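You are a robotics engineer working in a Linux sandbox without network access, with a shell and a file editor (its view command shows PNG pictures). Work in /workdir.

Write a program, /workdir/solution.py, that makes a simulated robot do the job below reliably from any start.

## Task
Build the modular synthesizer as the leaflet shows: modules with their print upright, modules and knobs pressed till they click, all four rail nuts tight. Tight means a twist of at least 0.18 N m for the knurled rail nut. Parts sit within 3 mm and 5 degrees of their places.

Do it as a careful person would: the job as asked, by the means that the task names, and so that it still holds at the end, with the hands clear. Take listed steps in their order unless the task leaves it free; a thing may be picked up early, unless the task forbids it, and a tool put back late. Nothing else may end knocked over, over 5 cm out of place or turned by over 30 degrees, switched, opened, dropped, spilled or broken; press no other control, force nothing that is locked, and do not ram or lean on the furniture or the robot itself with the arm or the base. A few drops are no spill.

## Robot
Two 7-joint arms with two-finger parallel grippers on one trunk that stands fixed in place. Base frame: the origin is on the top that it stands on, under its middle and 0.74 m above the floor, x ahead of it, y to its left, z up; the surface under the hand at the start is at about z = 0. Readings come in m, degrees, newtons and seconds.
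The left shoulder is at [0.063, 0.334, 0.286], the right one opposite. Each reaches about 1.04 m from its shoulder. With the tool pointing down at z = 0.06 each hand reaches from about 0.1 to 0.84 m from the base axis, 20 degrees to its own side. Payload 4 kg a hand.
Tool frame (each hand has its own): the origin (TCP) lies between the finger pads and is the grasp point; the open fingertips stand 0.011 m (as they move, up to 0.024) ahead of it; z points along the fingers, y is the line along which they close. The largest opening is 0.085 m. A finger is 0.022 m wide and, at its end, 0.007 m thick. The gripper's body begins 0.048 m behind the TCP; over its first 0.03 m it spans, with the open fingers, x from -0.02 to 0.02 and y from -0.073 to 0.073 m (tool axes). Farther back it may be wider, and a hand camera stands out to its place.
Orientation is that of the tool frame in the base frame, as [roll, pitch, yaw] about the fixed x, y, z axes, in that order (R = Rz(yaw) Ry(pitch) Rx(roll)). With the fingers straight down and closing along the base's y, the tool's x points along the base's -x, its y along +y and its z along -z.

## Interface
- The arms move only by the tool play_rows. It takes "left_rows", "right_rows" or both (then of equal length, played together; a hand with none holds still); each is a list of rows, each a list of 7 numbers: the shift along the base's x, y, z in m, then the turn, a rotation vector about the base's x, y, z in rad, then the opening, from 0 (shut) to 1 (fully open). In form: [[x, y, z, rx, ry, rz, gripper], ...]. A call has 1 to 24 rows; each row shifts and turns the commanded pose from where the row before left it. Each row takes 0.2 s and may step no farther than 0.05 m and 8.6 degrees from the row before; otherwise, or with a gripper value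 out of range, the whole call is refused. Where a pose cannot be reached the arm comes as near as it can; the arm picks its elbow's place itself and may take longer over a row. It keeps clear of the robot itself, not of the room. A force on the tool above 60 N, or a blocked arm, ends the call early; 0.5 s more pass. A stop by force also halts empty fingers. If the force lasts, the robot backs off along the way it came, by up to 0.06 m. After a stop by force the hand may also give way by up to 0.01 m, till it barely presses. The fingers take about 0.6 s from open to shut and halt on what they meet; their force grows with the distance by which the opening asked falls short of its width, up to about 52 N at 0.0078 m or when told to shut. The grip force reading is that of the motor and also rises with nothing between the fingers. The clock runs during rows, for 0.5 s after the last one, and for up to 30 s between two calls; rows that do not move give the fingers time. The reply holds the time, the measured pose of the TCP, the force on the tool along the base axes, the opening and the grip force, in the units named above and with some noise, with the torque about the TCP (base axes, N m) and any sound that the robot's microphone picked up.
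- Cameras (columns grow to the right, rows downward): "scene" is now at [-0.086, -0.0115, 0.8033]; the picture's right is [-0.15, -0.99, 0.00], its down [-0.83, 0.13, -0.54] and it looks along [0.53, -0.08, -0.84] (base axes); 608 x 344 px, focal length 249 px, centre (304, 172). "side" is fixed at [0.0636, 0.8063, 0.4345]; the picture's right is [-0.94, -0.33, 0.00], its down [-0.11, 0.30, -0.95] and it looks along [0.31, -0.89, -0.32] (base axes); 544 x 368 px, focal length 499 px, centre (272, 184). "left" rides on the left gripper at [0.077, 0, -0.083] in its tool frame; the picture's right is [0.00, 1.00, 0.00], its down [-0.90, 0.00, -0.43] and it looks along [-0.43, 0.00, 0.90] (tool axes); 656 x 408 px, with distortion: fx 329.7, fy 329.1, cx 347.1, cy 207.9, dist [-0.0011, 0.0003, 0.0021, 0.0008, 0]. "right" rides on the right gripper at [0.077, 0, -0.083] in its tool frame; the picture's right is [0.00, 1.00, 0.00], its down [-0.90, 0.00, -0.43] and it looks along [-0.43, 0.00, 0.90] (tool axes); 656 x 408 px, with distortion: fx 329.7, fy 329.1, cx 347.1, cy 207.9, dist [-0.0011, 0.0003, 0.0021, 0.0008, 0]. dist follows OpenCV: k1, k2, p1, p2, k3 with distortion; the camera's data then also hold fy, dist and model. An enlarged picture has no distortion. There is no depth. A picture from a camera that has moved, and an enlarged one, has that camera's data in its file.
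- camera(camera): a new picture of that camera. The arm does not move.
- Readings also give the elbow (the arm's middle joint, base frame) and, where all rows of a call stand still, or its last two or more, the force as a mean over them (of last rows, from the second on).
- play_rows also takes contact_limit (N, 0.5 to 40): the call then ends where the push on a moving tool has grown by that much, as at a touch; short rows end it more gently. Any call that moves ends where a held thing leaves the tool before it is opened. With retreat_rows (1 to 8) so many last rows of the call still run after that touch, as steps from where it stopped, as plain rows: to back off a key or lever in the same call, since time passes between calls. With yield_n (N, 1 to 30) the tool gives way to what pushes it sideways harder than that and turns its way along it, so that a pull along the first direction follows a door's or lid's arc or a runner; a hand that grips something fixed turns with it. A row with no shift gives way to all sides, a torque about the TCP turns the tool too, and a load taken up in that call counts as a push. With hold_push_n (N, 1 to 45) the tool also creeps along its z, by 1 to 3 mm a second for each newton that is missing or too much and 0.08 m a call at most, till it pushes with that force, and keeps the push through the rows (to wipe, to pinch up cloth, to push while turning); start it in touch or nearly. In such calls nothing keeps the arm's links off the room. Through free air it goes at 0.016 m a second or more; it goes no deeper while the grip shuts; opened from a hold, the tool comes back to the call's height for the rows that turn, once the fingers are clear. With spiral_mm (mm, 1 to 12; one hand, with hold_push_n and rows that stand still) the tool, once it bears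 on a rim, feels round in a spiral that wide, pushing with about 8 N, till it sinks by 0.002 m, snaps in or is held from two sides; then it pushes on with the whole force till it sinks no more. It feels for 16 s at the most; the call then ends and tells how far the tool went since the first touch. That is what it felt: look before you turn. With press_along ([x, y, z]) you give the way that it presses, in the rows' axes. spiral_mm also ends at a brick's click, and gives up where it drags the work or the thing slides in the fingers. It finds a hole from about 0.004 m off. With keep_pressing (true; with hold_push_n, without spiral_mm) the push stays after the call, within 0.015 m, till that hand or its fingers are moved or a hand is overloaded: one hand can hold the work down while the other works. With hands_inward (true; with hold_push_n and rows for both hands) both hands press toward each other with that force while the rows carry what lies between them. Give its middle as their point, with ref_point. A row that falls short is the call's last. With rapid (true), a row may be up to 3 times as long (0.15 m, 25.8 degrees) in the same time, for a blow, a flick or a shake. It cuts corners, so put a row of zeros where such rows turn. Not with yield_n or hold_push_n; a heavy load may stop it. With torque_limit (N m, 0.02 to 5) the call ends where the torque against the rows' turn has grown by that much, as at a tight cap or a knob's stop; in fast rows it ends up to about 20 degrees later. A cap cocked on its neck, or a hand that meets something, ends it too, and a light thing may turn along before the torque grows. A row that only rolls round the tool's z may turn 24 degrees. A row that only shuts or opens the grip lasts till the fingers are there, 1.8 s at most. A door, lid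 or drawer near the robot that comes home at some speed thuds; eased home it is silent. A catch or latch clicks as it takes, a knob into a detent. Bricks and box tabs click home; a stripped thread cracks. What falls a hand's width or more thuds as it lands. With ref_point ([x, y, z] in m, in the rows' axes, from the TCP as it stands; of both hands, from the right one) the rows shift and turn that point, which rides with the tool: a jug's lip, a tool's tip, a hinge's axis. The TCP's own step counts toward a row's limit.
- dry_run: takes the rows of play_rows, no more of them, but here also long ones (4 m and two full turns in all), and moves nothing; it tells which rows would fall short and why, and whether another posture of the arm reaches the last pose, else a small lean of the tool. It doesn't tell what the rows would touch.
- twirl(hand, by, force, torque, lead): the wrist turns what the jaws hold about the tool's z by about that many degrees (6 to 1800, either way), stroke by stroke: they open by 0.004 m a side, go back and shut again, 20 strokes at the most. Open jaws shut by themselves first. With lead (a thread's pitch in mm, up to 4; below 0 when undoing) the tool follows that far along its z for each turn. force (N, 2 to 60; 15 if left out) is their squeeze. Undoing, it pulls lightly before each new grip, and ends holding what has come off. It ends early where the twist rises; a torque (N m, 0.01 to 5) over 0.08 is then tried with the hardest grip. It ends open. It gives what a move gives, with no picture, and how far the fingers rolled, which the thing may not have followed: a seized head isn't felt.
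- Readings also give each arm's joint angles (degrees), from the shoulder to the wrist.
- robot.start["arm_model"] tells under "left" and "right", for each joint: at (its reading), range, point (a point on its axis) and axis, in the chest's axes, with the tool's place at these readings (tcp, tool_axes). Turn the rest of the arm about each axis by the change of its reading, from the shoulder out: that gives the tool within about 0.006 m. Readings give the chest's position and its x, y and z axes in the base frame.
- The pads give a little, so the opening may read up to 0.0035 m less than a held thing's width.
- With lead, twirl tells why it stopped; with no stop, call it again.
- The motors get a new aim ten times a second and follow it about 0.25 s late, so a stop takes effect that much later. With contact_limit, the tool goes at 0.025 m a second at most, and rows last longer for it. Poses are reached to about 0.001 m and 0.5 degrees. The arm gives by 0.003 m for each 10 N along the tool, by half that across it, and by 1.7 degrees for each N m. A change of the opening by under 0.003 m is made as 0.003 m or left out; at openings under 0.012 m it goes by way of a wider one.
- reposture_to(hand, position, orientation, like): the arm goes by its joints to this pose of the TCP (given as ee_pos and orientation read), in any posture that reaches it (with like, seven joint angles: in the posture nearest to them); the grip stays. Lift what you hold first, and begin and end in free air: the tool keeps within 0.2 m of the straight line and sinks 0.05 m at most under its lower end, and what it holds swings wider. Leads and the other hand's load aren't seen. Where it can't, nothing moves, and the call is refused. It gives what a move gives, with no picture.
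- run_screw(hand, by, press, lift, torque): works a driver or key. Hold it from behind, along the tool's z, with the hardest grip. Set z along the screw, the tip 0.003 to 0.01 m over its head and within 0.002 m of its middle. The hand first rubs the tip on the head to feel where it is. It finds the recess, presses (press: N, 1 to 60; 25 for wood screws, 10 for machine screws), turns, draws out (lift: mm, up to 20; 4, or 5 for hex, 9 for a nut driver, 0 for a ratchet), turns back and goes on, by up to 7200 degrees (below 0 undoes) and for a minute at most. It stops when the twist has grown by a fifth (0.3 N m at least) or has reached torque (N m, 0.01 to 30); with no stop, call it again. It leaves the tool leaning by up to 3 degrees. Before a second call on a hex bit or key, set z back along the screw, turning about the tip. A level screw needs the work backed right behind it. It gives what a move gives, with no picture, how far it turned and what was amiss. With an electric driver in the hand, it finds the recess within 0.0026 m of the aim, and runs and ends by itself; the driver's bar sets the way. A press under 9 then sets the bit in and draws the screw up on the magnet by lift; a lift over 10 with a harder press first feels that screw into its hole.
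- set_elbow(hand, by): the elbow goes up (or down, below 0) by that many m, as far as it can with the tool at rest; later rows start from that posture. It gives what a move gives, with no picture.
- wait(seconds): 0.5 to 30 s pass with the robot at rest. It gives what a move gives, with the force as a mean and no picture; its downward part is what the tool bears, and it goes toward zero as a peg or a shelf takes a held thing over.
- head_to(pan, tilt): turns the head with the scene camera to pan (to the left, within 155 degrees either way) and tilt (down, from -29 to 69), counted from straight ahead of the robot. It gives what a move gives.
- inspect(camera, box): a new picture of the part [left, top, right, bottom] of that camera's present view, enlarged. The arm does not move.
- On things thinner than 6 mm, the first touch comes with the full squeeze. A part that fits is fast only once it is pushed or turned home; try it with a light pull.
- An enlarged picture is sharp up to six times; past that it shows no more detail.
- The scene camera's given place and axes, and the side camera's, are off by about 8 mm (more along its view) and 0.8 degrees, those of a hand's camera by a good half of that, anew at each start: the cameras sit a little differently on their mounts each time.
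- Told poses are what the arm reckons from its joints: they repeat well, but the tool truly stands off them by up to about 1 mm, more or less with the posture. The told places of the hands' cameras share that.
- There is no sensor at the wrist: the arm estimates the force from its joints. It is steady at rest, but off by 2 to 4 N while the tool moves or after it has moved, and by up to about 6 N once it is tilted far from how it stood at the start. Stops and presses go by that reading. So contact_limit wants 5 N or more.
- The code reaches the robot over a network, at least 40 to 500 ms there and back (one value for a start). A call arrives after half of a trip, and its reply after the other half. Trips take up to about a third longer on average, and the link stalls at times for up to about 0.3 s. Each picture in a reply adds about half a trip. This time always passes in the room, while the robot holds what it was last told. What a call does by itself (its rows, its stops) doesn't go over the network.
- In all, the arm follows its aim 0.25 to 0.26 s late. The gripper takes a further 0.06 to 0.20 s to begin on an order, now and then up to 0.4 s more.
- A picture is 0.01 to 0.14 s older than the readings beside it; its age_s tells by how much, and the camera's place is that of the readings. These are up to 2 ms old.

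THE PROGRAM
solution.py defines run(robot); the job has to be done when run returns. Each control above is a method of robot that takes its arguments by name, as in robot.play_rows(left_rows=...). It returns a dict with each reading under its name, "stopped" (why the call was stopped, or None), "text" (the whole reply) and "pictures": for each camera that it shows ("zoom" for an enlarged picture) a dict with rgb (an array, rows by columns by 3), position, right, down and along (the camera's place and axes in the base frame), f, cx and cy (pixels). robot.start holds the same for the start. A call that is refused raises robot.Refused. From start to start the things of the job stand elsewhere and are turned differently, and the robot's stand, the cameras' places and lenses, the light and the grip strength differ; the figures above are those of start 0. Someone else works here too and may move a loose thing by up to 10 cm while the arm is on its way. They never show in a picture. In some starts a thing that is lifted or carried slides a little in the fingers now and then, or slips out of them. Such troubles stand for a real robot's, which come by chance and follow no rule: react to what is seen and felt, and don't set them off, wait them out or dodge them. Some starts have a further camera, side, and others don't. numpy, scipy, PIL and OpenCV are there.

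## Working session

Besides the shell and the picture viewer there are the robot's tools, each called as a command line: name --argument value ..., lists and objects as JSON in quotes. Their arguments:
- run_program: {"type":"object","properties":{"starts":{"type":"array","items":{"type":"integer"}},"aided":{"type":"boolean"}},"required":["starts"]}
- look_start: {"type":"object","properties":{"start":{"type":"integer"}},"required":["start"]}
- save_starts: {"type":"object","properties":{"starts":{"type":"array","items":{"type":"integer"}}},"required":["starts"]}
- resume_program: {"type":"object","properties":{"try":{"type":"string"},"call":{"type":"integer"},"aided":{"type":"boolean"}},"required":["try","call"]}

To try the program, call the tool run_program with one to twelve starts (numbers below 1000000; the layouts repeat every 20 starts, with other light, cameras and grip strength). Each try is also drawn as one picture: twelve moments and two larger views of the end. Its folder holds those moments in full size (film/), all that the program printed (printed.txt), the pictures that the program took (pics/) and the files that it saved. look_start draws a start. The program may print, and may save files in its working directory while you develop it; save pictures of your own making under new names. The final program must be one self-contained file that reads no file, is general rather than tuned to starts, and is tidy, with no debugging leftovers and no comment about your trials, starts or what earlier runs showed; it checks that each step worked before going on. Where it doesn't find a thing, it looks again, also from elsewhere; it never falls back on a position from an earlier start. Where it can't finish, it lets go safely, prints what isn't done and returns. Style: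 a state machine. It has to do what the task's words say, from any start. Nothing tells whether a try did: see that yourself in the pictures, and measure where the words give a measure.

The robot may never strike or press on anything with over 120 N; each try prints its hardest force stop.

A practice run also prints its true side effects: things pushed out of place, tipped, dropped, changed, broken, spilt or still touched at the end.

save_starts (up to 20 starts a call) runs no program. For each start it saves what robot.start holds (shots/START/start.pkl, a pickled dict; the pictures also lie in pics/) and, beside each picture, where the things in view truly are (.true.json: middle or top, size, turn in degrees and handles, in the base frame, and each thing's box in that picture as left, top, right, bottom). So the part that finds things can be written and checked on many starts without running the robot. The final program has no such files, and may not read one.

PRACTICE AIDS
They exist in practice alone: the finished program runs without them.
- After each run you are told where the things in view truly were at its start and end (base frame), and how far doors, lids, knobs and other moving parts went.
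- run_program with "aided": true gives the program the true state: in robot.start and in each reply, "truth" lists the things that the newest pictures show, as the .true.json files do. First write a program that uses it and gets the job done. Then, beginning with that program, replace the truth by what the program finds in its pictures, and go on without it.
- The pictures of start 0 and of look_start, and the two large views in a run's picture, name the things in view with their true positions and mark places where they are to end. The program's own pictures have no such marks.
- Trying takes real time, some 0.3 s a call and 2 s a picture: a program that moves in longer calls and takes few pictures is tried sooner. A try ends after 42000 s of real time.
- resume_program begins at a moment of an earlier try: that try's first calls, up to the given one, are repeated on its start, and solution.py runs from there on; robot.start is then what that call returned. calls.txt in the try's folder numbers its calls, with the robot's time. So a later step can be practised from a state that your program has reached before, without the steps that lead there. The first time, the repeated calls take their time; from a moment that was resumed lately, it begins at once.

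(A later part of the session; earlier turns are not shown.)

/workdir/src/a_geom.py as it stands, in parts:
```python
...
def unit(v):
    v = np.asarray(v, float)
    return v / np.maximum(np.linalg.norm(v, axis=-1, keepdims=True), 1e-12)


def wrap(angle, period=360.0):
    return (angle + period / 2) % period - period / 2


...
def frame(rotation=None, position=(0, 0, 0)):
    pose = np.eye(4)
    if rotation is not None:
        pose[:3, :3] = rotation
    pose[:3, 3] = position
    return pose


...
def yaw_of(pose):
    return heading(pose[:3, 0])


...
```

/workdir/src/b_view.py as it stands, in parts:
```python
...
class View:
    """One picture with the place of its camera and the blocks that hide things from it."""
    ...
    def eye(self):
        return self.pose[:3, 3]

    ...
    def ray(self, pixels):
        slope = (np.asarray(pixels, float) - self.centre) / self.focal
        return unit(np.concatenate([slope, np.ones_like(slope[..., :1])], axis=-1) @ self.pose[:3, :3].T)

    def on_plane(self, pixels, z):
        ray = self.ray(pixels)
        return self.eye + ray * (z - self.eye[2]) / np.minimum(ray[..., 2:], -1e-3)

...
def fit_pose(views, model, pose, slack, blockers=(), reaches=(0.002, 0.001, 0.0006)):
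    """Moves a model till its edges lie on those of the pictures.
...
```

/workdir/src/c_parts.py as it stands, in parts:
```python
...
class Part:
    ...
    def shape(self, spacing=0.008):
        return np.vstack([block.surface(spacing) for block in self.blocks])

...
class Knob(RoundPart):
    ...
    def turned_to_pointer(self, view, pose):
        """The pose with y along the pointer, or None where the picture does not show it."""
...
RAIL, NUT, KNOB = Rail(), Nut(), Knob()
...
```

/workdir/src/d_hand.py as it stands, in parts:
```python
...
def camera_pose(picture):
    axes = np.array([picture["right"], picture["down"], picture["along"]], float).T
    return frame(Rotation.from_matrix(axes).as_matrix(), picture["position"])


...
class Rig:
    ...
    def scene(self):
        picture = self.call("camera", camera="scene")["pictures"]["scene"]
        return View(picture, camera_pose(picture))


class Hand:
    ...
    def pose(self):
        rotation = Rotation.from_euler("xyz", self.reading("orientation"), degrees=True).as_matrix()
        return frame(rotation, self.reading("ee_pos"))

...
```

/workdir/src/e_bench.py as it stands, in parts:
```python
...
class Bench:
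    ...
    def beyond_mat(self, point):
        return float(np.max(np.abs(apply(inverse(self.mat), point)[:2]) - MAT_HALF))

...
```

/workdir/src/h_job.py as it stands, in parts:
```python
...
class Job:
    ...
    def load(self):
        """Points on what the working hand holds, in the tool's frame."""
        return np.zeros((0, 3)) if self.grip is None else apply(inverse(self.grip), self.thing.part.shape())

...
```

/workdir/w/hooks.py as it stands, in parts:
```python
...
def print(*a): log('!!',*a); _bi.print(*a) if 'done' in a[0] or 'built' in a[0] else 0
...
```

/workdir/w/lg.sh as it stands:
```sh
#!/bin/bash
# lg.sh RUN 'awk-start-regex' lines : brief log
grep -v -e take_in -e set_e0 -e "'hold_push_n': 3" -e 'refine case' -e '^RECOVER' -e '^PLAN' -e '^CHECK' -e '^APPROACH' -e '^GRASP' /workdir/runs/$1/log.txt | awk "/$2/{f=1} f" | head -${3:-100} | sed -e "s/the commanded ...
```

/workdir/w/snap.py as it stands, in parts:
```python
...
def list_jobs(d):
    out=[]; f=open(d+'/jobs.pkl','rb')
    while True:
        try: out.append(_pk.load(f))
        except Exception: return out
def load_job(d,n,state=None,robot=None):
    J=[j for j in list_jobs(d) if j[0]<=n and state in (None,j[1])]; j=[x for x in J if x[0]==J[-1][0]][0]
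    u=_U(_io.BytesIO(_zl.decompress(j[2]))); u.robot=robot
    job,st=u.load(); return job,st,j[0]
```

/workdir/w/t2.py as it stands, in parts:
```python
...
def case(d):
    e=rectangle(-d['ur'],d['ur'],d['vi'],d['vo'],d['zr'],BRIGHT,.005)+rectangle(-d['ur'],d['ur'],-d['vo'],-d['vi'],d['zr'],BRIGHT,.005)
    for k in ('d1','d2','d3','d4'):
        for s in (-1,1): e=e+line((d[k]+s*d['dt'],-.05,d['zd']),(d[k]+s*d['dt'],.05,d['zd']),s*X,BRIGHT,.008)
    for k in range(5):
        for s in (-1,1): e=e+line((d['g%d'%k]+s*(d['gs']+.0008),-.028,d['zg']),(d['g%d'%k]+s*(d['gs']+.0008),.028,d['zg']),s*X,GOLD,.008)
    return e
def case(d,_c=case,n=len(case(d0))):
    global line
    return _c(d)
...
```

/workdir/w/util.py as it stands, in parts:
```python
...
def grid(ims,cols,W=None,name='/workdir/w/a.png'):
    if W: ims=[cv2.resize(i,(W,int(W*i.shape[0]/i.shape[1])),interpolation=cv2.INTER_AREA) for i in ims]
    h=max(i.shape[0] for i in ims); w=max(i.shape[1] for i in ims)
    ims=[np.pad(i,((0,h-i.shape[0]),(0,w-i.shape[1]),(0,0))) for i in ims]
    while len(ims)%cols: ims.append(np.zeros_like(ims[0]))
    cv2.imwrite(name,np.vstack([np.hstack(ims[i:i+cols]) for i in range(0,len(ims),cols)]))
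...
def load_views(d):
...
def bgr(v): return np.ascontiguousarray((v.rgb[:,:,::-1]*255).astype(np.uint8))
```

View /workdir/w/a.png

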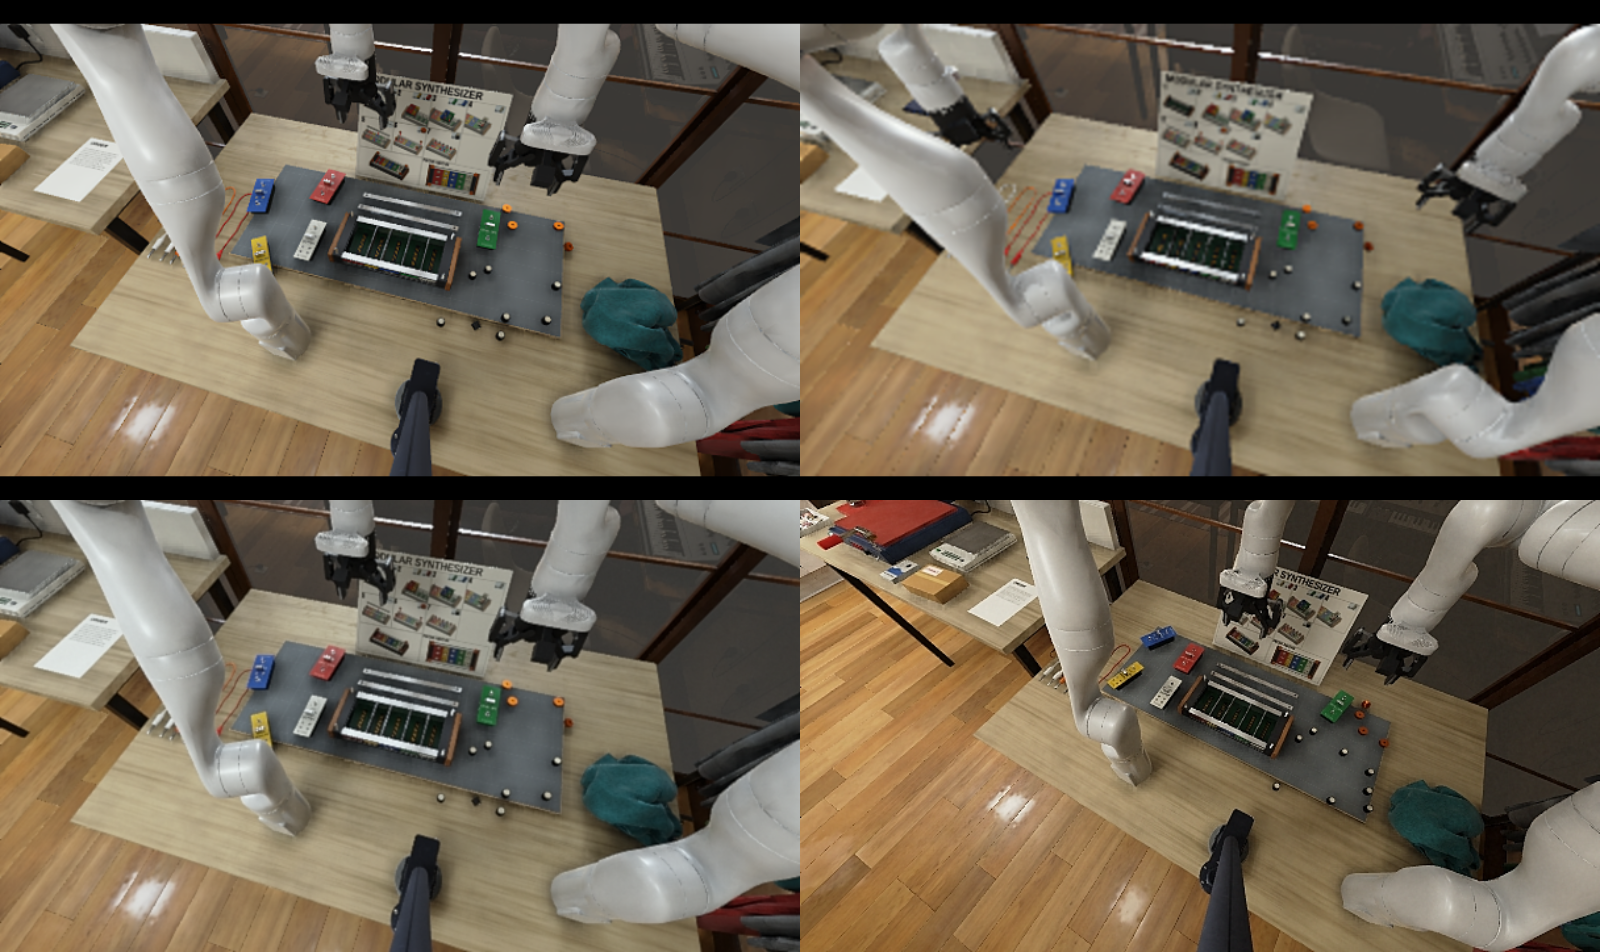

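```bash
cd /workdir; cat > w/t_ik.py <<'E'
exec(open('w/util.py').read())
class Arm:
    def __init__(s,m):
        s.at=np.radians(m['at']); s.rng=np.radians(m['range']); s.P=np.array(m['point'])+[0,0,.286]; s.A=unit(m['axis'])
        s.tool=frame(Rotation.from_matrix(np.array(m['tool_axes']).T).as_matrix(),np.array(m['tcp'])+[0,0,.286])
    def fk(s,q):
        T=np.eye(4); P=[];A=[]
        for p,a,d in zip(s.P,s.A,q-s.at):
            P.append(T[:3,:3]@p+T[:3,3]); A.append(T[:3,:3]@a)
            R=cv2.Rodrigues(a*d)[0]; T=T@frame(R,p-R@p)
        T=T@s.tool; P=np.array(P);A=np.array(A)
        return T,np.vstack([np.cross(A,T[:3,3]-P).T,A.T]),P
def pose_of(r,h): return frame(Rotation.from_euler('xyz',r[h+'_orientation'],degrees=True).as_matrix(),r[h+'_ee_pos'])
D=[]; S=[]
for s in (0,3):
    m,data=pickle.load(open('runs/018_start%d/ik.pkl'%s,'rb')); arms={h:Arm(m[h]) for h in('left','right')}
    for c,a,b,r in data:
        if isinstance(r,str): print(c,r[:80]); continue
        if c=='play_rows':
            h='left' if 'left_rows' in a else 'right'
            if r['stopped']: continue
            D.append((arms[h],np.radians(b[h+'_joint angles']),np.array(a[h+'_rows']),np.radians(r[h+'_joint angles']),pose_of(b,h),pose_of(r,h),h))
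        elif c in('set_elbow','reposture_to'):
            h=a['hand']; S.append((c,np.int32(b[h+'_joint angles']),np.int32(r[h+'_joint angles']),np.int32(a.get('like',[])),round(r['clock']-b['clock'],1)))
def sim(arm,q,rows,W=np.ones(7),null=None,sub=2):
    T=arm.fk(q)[0]; q=q.copy()
    for r in rows:
        for _ in range(sub):
            T=frame(cv2.Rodrigues(r[3:6]/sub)[0]@T[:3,:3],T[:3,3]+r[:3]/sub)
            for it in range(2):
                C,J,P=arm.fk(q); e=np.concatenate([T[:3,3]-C[:3,3],cv2.Rodrigues(T[:3,:3]@C[:3,:3].T)[0].ravel()])
                Jp=(W[:,None]*J.T)@np.linalg.inv(J@(W[:,None]*J.T)+1e-6*np.eye(6)); dq=Jp@e
                if null and it==0: dq+=(np.eye(7)-Jp@J)@null(q,arm,np.linalg.norm(dq))
                q=q+dq
    return q
if __name__=='__main__':
    print(len(D)); print('fk err',np.percentile([np.linalg.norm(d[0].fk(d[3])[0][:3,3]-d[5][:3,3]) for d in D],[50,95]))
    for x in S: print(*x)
    for d in D[:46]:
        q=sim(d[0],d[1],d[2]); print(d[6][0],len(d[2]),np.int32(np.degrees(d[1])),np.int32(np.degrees(d[3])),np.int32(np.round(np.degrees(d[3]-q)))[[0,2,4,6]])
E
python w/t_ik.py
```

```text
275
fk err [0.0005 0.0008]
reposture_to [ 35  32 -12  51   6  97 134] [-48  12   0  96   0  70  -1] [-48  12   0  96   0  70  -1] 7.7
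reposture_to [ -19   20   21   88   -7   72 -137] [-47  12   0  96   0  70  -1] [-48  12   0  96   0  70  -1] 7.6
set_elbow [  37   22  -49  107   19   58 -112] [ 65  15 -11 108   3  55 -95] [] 2.2
reposture_to [  -1    5   73  130   -7   47 -136] [ -60    3    7  129    0   47 -146] [ -67    3    0  129    0   47 -148] 4.1
set_elbow [-70  16 -41 101  11  66 -39] [-56  13 -23 102   5  65 -33] [] 1.6
reposture_to [ 12  40 -86  98  49  78 107] [ 62  14   0 100   4  58 149] [ 62  13   0 100   0  58 150] 4.7
reposture_to [ 63  25  58 109 -25  58 -16] [ 21  17   0 108   0  53 -43] [ 20  18   0 108   0  53 -43] 3.5
set_elbow [  1  21 -28 101  11  59  49] [ 18  19  -6 102   2  58  59] [] 1.7
reposture_to [  19   21   59  108   -6   65 -105] [ -16   14    9  106    9   65 -125] [ -24   14    0  106    0   65 -122] 3.1
reposture_to [ 11  56 -78  73  54  89  83] [ 42  34  -1  75   0  69 121] [ 43  34   0  75   0  69 121] 4.2
set_elbow [ 24  12 -42 120  10  50 113] [ 24  12 -42 120  10  50 113] [] 1.0
set_elbow [ 14  25 -28  97  14  60  88] [ 24  23 -14  97   7  59  94] [] 1.4
reposture_to [ 24  23 -14  97   7  59  94] [-46  13   2  96   0  70  -1] [-48  12   0  96   0  70  -1] 5.8
set_elbow [-41  14  19 116  -6  49 -91] [-41  14  19 116  -6  49 -91] [] 1.0
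reposture_to [ 12  35 -63  90  53  72  92] [ 57  21   9  91  14  54 123] [ 51  21   0  91   0  55 128] 4.2
reposture_to [ 56  34  52  87 -28  71 -16] [ 25  28   0  85   0  66 -40] [ 25  28   0  85   0  65 -41] 3.2
reposture_to [-62 -13 -67 130 -15  55   7] [ 19  -4   0 132   0  53 -17] [ 20  -4   0 132   0  52 -17] 4.5
set_elbow [  5   2 -29 126  -2  54 133] [  5   2 -29 126  -2  54 133] [] 1.0
reposture_to [ 37 -18  56 126  17  65  49] [-30  -7   3 124   0  62  73] [-34  -6   0 124   0  62  73] 4.0
set_elbow [ 44  39 -25  67  31  95  36] [ 47  38 -19  67  27  94  39] [] 1.2
reposture_to [ 47 -18  36 137  12  58 -95] [  0 -13   0 136   0  56 -74] [ -1 -12   0 136   0  56 -74] 3.0
set_elbow [ 82  12  27 106  -6  63 -98] [ 82  12  27 106  -6  63 -98] [] 1.0
set_elbow [ 24 -12  18 136   5  55  63] [ 24 -12  18 136   5  55  63] [] 1.0
reposture_to [ 24 -12  18 136   5  55  63] [-46  12   2  96   0  70  -1] [-48  12   0  96   0  70  -1] 4.1
reposture_to [-25  23 -53  81  19  83 152] [-46  12   1  96   0  70  -1] [-48  12   0  96   0  70  -1] 8.6
reposture_to [ 25  10 -15  86   2  83 139] [-45  12   2  97   0  69  -2] [-48  12   0  96   0  70  -1] 8.2
reposture_to [-15 -19 -46 128 -15  65 -19] [ 51 -11   0 129   0  61 -47] [ 51 -11   0 129   0  61 -47] 4.0
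set_elbow [ 44  32  22  89 -13  60 -83] [ 31  32   2  88  -1  59 -94] [] 1.9
set_elbow [ 23  20 -27  91  10  70  70] [43 18  1 92  0 69 79] [] 2.2
reposture_to [  65   32   52   85  -26   75 -122] [  35   26    1   83    0   70 -144] [  34   26    0   83    0   70 -145] 3.3
reposture_to [ 19  40 -52  72  31  81  45] [45 31 -1 73  1 75 67] [46 31  0 73  0 75 68] 3.2
set_elbow [  7  -6  48 134   5  50 -10] [  7  -6  48 134   5  50 -10] [] 1.3
reposture_to [ 13 -23  25 129  10  72 -57] [-25 -19   1 128   0  70 -37] [-26 -19   0 128   0  70 -36] 2.8
set_elbow [ 17  23 -40  98  17  64   7] [ 24  21 -31  98  12  63  11] [] 1.5
reposture_to [ 10  18 -70 115  20  60 109] [ 63   6  -4 116   0  56 132] [ 67   6   0 116   0  56 132] 4.1
set_elbow [  0  -3  39 120   2  61 126] [  0  -3  39 120   2  61 126] [] 1.2
reposture_to [ 36  -8  -4 138  -1  50  79] [-46  12   2  96   0  70   0] [-48  12   0  96   0  70  -1] 5.1
reposture_to [-17  27 -54 111  27  55  55] [ 20  17  -1 112   0  49  83] [ 22  17   0 112   0  49  83] 3.6
reposture_to [   0   17   59  102  -17   67 -136] [ -43   12    3  100   -1   65 -154] [ -45   12    0  100    0   64 -156] 3.6
set_elbow [ 22  48 -44  62   8  96 -55] [ 31  43 -22  63  -4  95 -44] [] 1.9
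set_elbow [-38 -12 -26 136  -6  54 -26] [-38 -11 -26 136  -6  54 -26] [] 1.1
set_elbow [-27 -12 -31 127  -7  63 162] [-27 -12 -31 127  -7  63 162] [] 1.1
set_elbow [-13  12 -38 107   8  63 119] [-13  12 -38 107   8  63 119] [] 1.2
reposture_to [-13  12 -38 107   8  63 119] [-45  13   0  96   2  70  -3] [-48  12   0  96   0  70  -1] 7.1
l 15 [-48  12   0  96   0  70  -1] [ -16    2   -6  111    0   65 -141] [1 2 0 0]
l 12 [ -16    2   -6  111    0   65 -141] [ -16    2   -6  111    0   65 -141] [0 0 0 0]
l 8 [ -16    2   -6  111    0   65 -141] [  -4    7  -17  109    2   63 -131] [1 1 0 0]
l 8 [  -4    7  -17  109    2   63 -131] [   8   11  -33  110    7   60 -122] [-2 -2  1 -1]
l 8 [   8   11  -33  110    7   60 -122] [  26   17  -43  109   14   58 -114] [ 1  1 -1  1]
l 6 [  26   17  -43  109   14   58 -114] [  37   22  -49  107   19   58 -112] [ 0 -1  0 -1]
l 20 [ 65  15 -11 108   3  55 -95] [ -2  22  -8 102   4  55  12] [0 0 0 0]
l 6 [ -2  22  -8 102   4  55  12] [ 12  25 -11  95   5  59   0] [0 0 0 0]
l 16 [ 12  25 -11  95   5  59   0] [ 33  18 -39 117  15  49  32] [0 0 0 1]
l 8 [ 33  18 -39 117  15  49  32] [ 40  26 -29 103  15  54  12] [0 0 0 0]
l 8 [ 40  26 -29 103  15  54  12] [ 42  23 -17 104   8  53 -21] [0 0 0 0]
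l 8 [ 42  23 -17 104   8  53 -21] [ 45  22  -5 104   2  52 -56] [0 0 0 0]
l 8 [ 45  22  -5 104   2  52 -56] [ 48  22   6 103  -3  53 -92] [0 0 0 0]
l 8 [ 48  22   6 103  -3  53 -92] [  51   11   13  120   -3   48 -112] [0 0 0 0]
l 4 [  51   11   13  120   -3   48 -112] [  51    3   12  130    0   46 -115] [0 0 0 0]
l 12 [  51    3   12  130    0   46 -115] [  51    3   12  130    0   46 -115] [0 0 0 0]
l 8 [  51    3   12  130    0   46 -115] [ 40  24  17  97  -8  59 -98] [ 1  1 -1  1]
l 8 [ 40  24  17  97  -8  59 -98] [  26   20   29  106  -11   55 -104] [0 0 0 0]
l 8 [  26   20   29  106  -11   55 -104] [  11   15   44  116  -14   52 -113] [0 0 0 0]
l 8 [  11   15   44  116  -14   52 -113] [  -6   16   58  120  -17   52 -120] [0 0 0 0]
l 7 [  -6   16   58  120  -17   52 -120] [  -1    5   73  130   -7   47 -136] [0 0 0 0]
l 24 [ -60    3    7  129    0   47 -146] [-49  26 -34 102  17  56 -71] [-3 -5  3 -3]
l 8 [-49  26 -34 102  17  56 -71] [-46  25 -45 106  22  56 -51] [0 1 0 0]
l 7 [-46  25 -45 106  22  56 -51] [-70  16 -41 101  11  66 -39] [0 0 0 0]
l 24 [-56  13 -23 102   5  65 -33] [-20  26 -67 100  30  74  57] [ 1  1 -1  1]
l 16 [-20  26 -67 100  30  74  57] [ 12  40 -86  98  49  78 107] [ 0  0  0 -1]
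l 12 [ 12  40 -86  98  49  78 107] [ 12  40 -86  98  49  78 107] [0 0 0 0]
l 8 [ 62  14   0 100   4  58 149] [ 65  18  10  96   3  62 116] [0 0 0 0]
l 8 [ 65  18  10  96   3  62 116] [63 19 19 97 -1 65 83] [-1 -2  1 -1]
l 8 [63 19 19 97 -1 65 83] [60 21 30 99 -9 64 52] [0 1 0 0]
l 8 [60 21 30 99 -9 64 52] [ 59  24  42 101 -17  63  21] [0 0 0 0]
l 8 [ 59  24  42 101 -17  63  21] [ 59  28  55 102 -26  63  -9] [ 0  1 -1  1]
l 4 [ 59  28  55 102 -26  63  -9] [ 63  25  58 109 -25  58 -16] [ 0 -1  0  0]
l 7 [ 21  17   0 108   0  53 -43] [ -2  14   4 106  -1  59  -2] [0 0 0 0]
l 8 [ -2  14   4 106  -1  59  -2] [ 19  12   0 108   0  59 -44] [0 0 0 0]
l 8 [ 19  12   0 108   0  59 -44] [ 45  10  -9 109   1  60 -93] [0 0 0 0]
l 4 [ 45  10  -9 109   1  60 -93] [  49   10  -10  108    2   60 -102] [0 0 0 0]
l 17 [  49   10  -10  108    2   60 -102] [  53   41   10   58    3  103 -153] [0 1 0 0]
l 8 [  53   41   10   58    3  103 -153] [  52   27    2   83   16   78 -120] [0 1 0 1]
l 8 [  52   27    2   83   16   78 -120] [ 39  16  -5 101  17  58 -77] [0 0 0 0]
l 8 [ 39  16  -5 101  17  58 -77] [ 19  15 -14 105   7  52 -17] [0 0 0 0]
l 8 [ 19  15 -14 105   7  52 -17] [  5  19 -24 102   7  57  30] [-2 -2  1 -1]
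l 5 [  5  19 -24 102   7  57  30] [  1  21 -28 101  11  59  49] [0 0 0 0]
l 12 [  1  21 -28 101  11  59  49] [  1  21 -28 101  11  59  49] [0 0 0 0]
l 22 [ 18  19  -6 102   2  58  59] [  69   32   20   84  -11   65 -104] [-1 -1  1 -1]
l 8 [  69   32   20   84  -11   65 -104] [  56   29   30   90  -12   65 -103] [ 1  1 -1  1]
```

```bash
cd /workdir; cat > w/t.py <<'E'
exec(open('w/util.py').read())
V=load_views('runs/017_start49'); a=[k for k in V if 505<k<516]; print(a,[V[k].tag for k in a])
job,st,n=load_job('runs/017_start49',506,'RECOVER'); print(job.bench.mat[:3,3], job.rig.readings['left_joint angles'],job.rig.readings['left_elbow'])
ims=[bgr(V[a[0]]), cv2.imread(glob.glob('shots/9/pics/*scene.png')[0])]
V=load_views('runs/017_start50'); a=[k for k in V if 930<k<941]; print(a)
job,st,n=load_job('runs/017_start50',940,'PLAN'); t=job.thing; print(t.middle,t.pose[:3,2],job.bench.mat[:3,3],job.bench.beyond_mat(t.middle))
ims+=[bgr(V[a[0]]),bgr(V[a[1]])]
grid(ims,2,W=760)
E
python w/t.py; for s in 40 42 44 46 51; do grep -A1 'shows_fitted.*nut True' runs/017_start$s/log.txt | grep CHOOSE | sed 's/.*elbow//' | tr '\n' ' '; echo; done
```

```text
[510] ['look_down']
[ 0.4099 -0.2511  0.011 ] [-53.5, 15.1, 12.6, 131.1, -30.2, 52.7, 156.5] [0.1219, 0.4219, 0.692]
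[936, 937, 940]
[ 0.1865 -0.3729  0.0108] [ 0.0284 -0.9996 -0.0046] [0.3601 0.1001 0.011 ] 0.022968759257368743
 0.67 j[ 69  23  20 109 -11  49 -72]  0.64 j[ 50  31  11  93  -6  56 -25]  0.67 j[  44   23   51  117  -23   50 -113]  0.66 j[  83   25   97  137  -32   51 -104] 
 0.67 j[ 66  22  17 109  -9  48 -64]  0.65 j[ 49  31  10  93  -6  55 -22]  0.67 j[  47   24   54  118  -26   50 -128]  0.67 j[ 83  24  97 137 -31  51 -99] 
 0.64 j[ 71  31  16  93 -11  56 -54]  0.66 j[  96   25   87  132  -33   51 -120]  0.61 j[ 46  39  -5  78   4  62 -27]  0.68 j[ 34  20  17 113  -7  46 -52] 
 0.69 j[ 72  15  35 123 -12  44 -72]  0.67 j[ 35  24   5 105  -3  50 -13]  0.67 j[  30   24   54  117  -26   51 -113]  0.65 j[ 57  29  99 136 -35  55 -77] 
 0.67 j[ 67  22  17 109  -9  49 -56]  0.65 j[ 50  31  11  94  -7  55 -28]  0.66 j[  50   25   60  118  -28   51 -123]  0.65 j[  83   28  101  137  -35   54 -104] 
```

View /workdir/w/a.png

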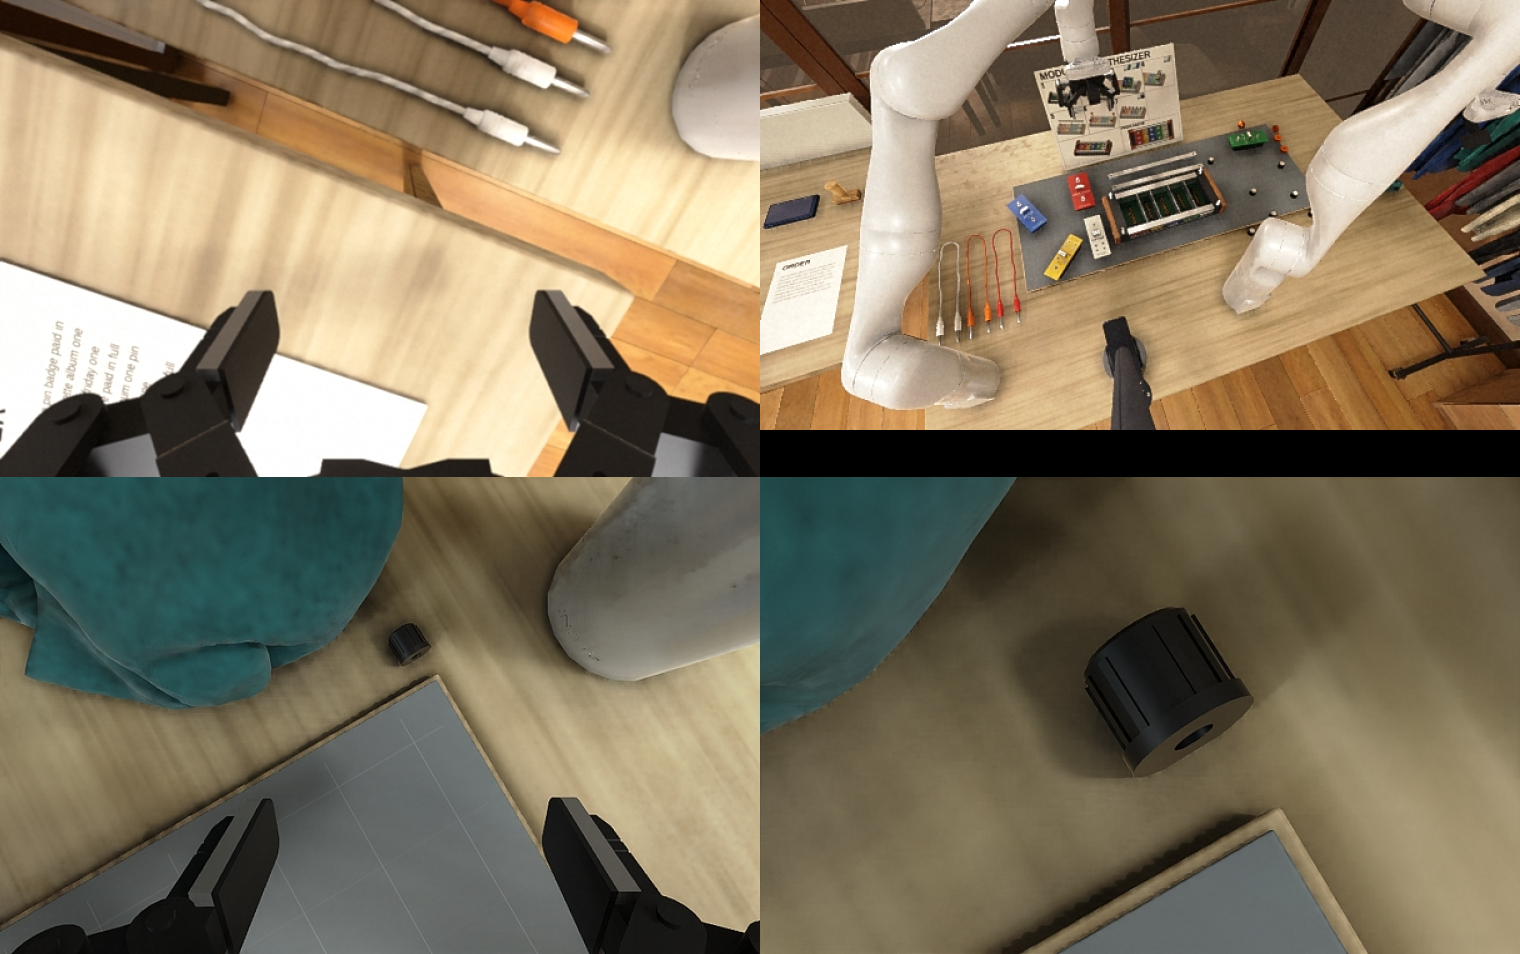

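```bash
cd /workdir; cat > w/t.py <<'E'
exec(open('w/util.py').read())
v=load_views('runs/017_start49')[510]
st=pickle.load(open('shots/9/start.pkl','rb')); p=st['pictures']['scene']; s=View(p,camera_pose(p))
def tri(a,b):
    r1,r2=v.ray(a),s.ray(b); t=np.linalg.lstsq(np.array([r1,-r2]).T,s.eye-v.eye,rcond=None)[0]; return v.eye+t[0]*r1,s.eye+t[1]*r2
print(tri((368,348),(58,270)))
for z in (0,.1,.14): print(z,v.on_plane((544,252),z),v.on_plane((10,45),z))
print('work table edge',v.on_plane((650,245),0),v.on_plane((130,40),0))
E
python w/t.py; w/lg.sh 017_start46 'FIND.*knob' 400 190 | grep -B22 -A8 -m1 'did not click'
```

```text
(array([0.2151, 0.5543, 0.1426]), array([0.2181, 0.5339, 0.1272]))
0 [0.0481 0.4917 0.    ] [0.5445 0.4954 0.    ]
0.1 [0.1231 0.4763 0.1   ] [0.4525 0.4788 0.1   ]
0.14 [0.1531 0.4701 0.14  ] [0.4157 0.4721 0.14  ]
work table edge [-0.0427  0.4477  0.    ] [0.4553 0.4556 0.    ]
   [636 t1649.0] r play_7 {lim: 6} p[387.3 -204.0 97.6] o[179.7, 0.0, -179.8] F[1.6, -0.3, -1.7] w0.0196  4 (right hand): TOUCH 
   [637 t1655.8] r play_5 {push: 7, 'spiral_mm': 4} p[387.2 -204.9 89.4] o[179.2, 0.0, -179.7] F[0.3, 0.3, 0.2] w0.0196  5 (right hand): it sank and bears again, or is held from two sides ['
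PRESS [637 t1656] offsets [0.4 -0.8 1.2]
   [638 t1657.5] r play_5 {push: 15} p[387.2 -204.8 88.0] o[179.2, 0.1, -179.6] F[-1.4, -1.3, 13.7] w0.0196  ['heard: snap']
RELEASE [638 t1658] offsets [0.4 -0.7 -0.2]
    shows_fitted v643 upper knob of the wobbler module True [0.1 0.3 0.0][-0.  0.  0.] share 0.89 
CHOOSE [643 t1662] r elbow 0.68 j[  8  19 -14 117   6  43 153]
FIND [643 t1662] knob [375.2 -678.7 16.5]
    measure v[650] knob [377.8 -677.6 11.0] yaw 0.00 tilt 0.00 share 0.89 
    grasp right cost 2.3 direct True lean 0 yaw 59 
    refine v654 moved [0.0 0.6 0.0] yaw -0.00 share 0.91 
   [660 t1695.8] r play_8 {lim: 10} p[377.8 -677.2 41.9] o[-179.8, 0.1, -121.0] F[0.4, -1.3, -0.3] w0.0281  
ALIGN [662 t1699] 
    in_hand v666 [0.9 0.6 3.5][  0.   -31.22  -0.  ] share 0.19 
SEAT [667 t1705] upper knob of the filter module offsets [-0.4 -0.3 0.1]
   [670 t1711.4] r play_7 {lim: 6} p[385.4 -252.4 92.3] o[-179.9, 0.7, -0.4] F[1.9, 0.0, 0.9] w0.0173  6 (right hand): TOUCH 
   [671 t1713.0] r play_5 {push: 7} p[385.6 -252.4 92.1] o[180.0, 0.7, -0.4] F[0.7, -0.7, 7.5] w0.0173  
PRESS [671 t1713] offsets [-0.3 -0.4 2.3]
   [672 t1714.6] r play_5 {push: 15} p[385.6 -252.3 91.9] o[180.0, 0.6, -0.4] F[-0.6, -1.2, 13.5] w0.0173  
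   [673 t1716.2] r play_5 {push: 25} p[385.6 -252.2 91.8] o[179.8, 0.4, -0.4] F[-3.1, -2.4, 26.2] w0.0173  
   [675 t1719.4] r play_5 {push: 45} p[385.6 -252.1 91.8] o[179.7, 0.3, -0.4] F[-6.9, -3.6, 44.3] w0.0173  
   [676 t1721.0] r play_5 {push: 45} p[385.6 -252.1 91.8] o[179.7, 0.3, -0.4] F[-6.9, -3.5, 44.4] w0.0173  
!! press: the knob did not click
ALIGN [677 t1723] 
    in_hand v681 [1.1 0.0 2.4][ -0.   -34.58  -0.  ] share 0.22 
SEAT [682 t1726] upper knob of the filter module offsets [-0.5 -0.3 0.1]
   [684 t1730.7] r play_7 {lim: 6} p[385.5 -252.5 92.2] o[-180.0, 0.5, 0.0] F[1.4, -0.2, 1.7] w0.0173  7 (right hand): TOUCH 
   [685 t1732.2] r play_5 {push: 7} p[385.6 -252.5 92.1] o[-180.0, 0.4, 0.0] F[0.5, -0.4, 6.3] w0.0173  
PRESS [685 t1732] offsets [-0.2 -0.5 2.5]
   [686 t1733.8] r play_5 {push: 15} p[385.6 -252.5 91.9] o[-180.0, 0.4, 0.0] F[-1.3, -0.9, 14.0] w0.0173  
   [687 t1735.4] r play_5 {push: 25} p[385.6 -252.5 91.8] o[-180.0, 0.3, 0.0] F[-3.6, -1.5, 24.0] w0.0173  
```

```bash
cd /workdir; cat > w/t_kyaw.py <<'E'
exec(open('w/util.py').read())
# pointer error of each fitted knob, from the check picture
for d in sys.argv[1:]:
    V=load_views(d); J=list_jobs(d); out=[]
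    for n,v in V.items():
        if v.tag!='check': continue
        jj=[j for j in J if j[0]<n and j[1]=='CHECK'][-1]; job,st,_=load_job(d,jj[0],'CHECK')
        if job.place.part is not KNOB: continue
        goal=job.case.pose@job.place.pose
        f=fit_pose([v],KNOB.edges,goal,(0.001,0.001,0,0,0,0.2),(),(0.002,0.001,0.0006)); t=KNOB.turned_to_pointer(v,f.pose)
        out.append('v%d:%s%s'%(n,'?' if t is None else '%.0f'%wrap(yaw_of(t)-yaw_of(goal)),'*' if len(job.thing.symmetry)>1 else ''))
    print(d[-2:],' '.join(out))
E
python w/t_kyaw.py runs/017_start{40,41,42,44,45,46,49,50,51}
```

```text
40 v546:0 v578:1 v613:-1 v669:-16 v702:? v738:2 v798:1 v855:-0
41 v743:-18 v775:25 v817:-1 v848:? v915:-0 v950:0 v1014:-1 v1097:-1
42 v583:-15 v618:-1 v653:1 v711:1 v762:0 v819:2 v880:-0 v941:-1
44 v624:0 v662:-0 v703:-0 v741:-0 v782:1 v844:-1 v907:1 v969:0
45 v581:1 v643:3 v704:-0 v766:1 v806:1 v895:1 v987:-1 v1130:-2
46 v574:-34 v605:-1 v643:0 v739:-0 v772:-22 v809:-1 v868:-1 v964:24
49 v690:? v725:? v761:? v821:? v913:1 v971:-1 v1093:? v1163:1
50 v660:-1 v698:-1 v739:0 v775:-0 v830:-0 v863:-0 v929:-0
51 v625:? v681:? v742:? v778:? v807:? v873:? v938:? v1028:?
```

```bash
cd /workdir; cat > w/t.py <<'E'
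exec(open('w/util.py').read())
ims=[]
for s,n in ((46,574),(40,669),(41,743),(41,775),(46,681)):
    V=load_views('runs/017_start%d'%s); ks=[k for k in V if k<=n]
    last=lambda tag,i=-1:[k for k in ks if V[k].tag==tag][i]
    sel=[last('find'),last('approach'),last('sight_load',-2 if n==681 else -1),ks[-1]]
    print(s,sel)
    for k in sel:
        im=bgr(V[k]); h,w=im.shape[:2]
        if V[k].tag in('find','approach'): im=im[:,w//2-h//2:w//2+h//2]
        else: im=im[:,w//2-h//2:w//2+h//2]
        ims.append(cv2.resize(im,(300,300),interpolation=cv2.INTER_AREA))
grid(ims,4)
E
python w/t.py; w/lg.sh 017_start41 'CHOOSE .70[0-9]|CHOOSE .71' 32 170
```

```text
46 [547, 551, 563, 574]
40 [642, 647, 658, 669]
41 [715, 721, 729, 743]
41 [748, 752, 764, 775]
46 [650, 654, 666, 681]
```

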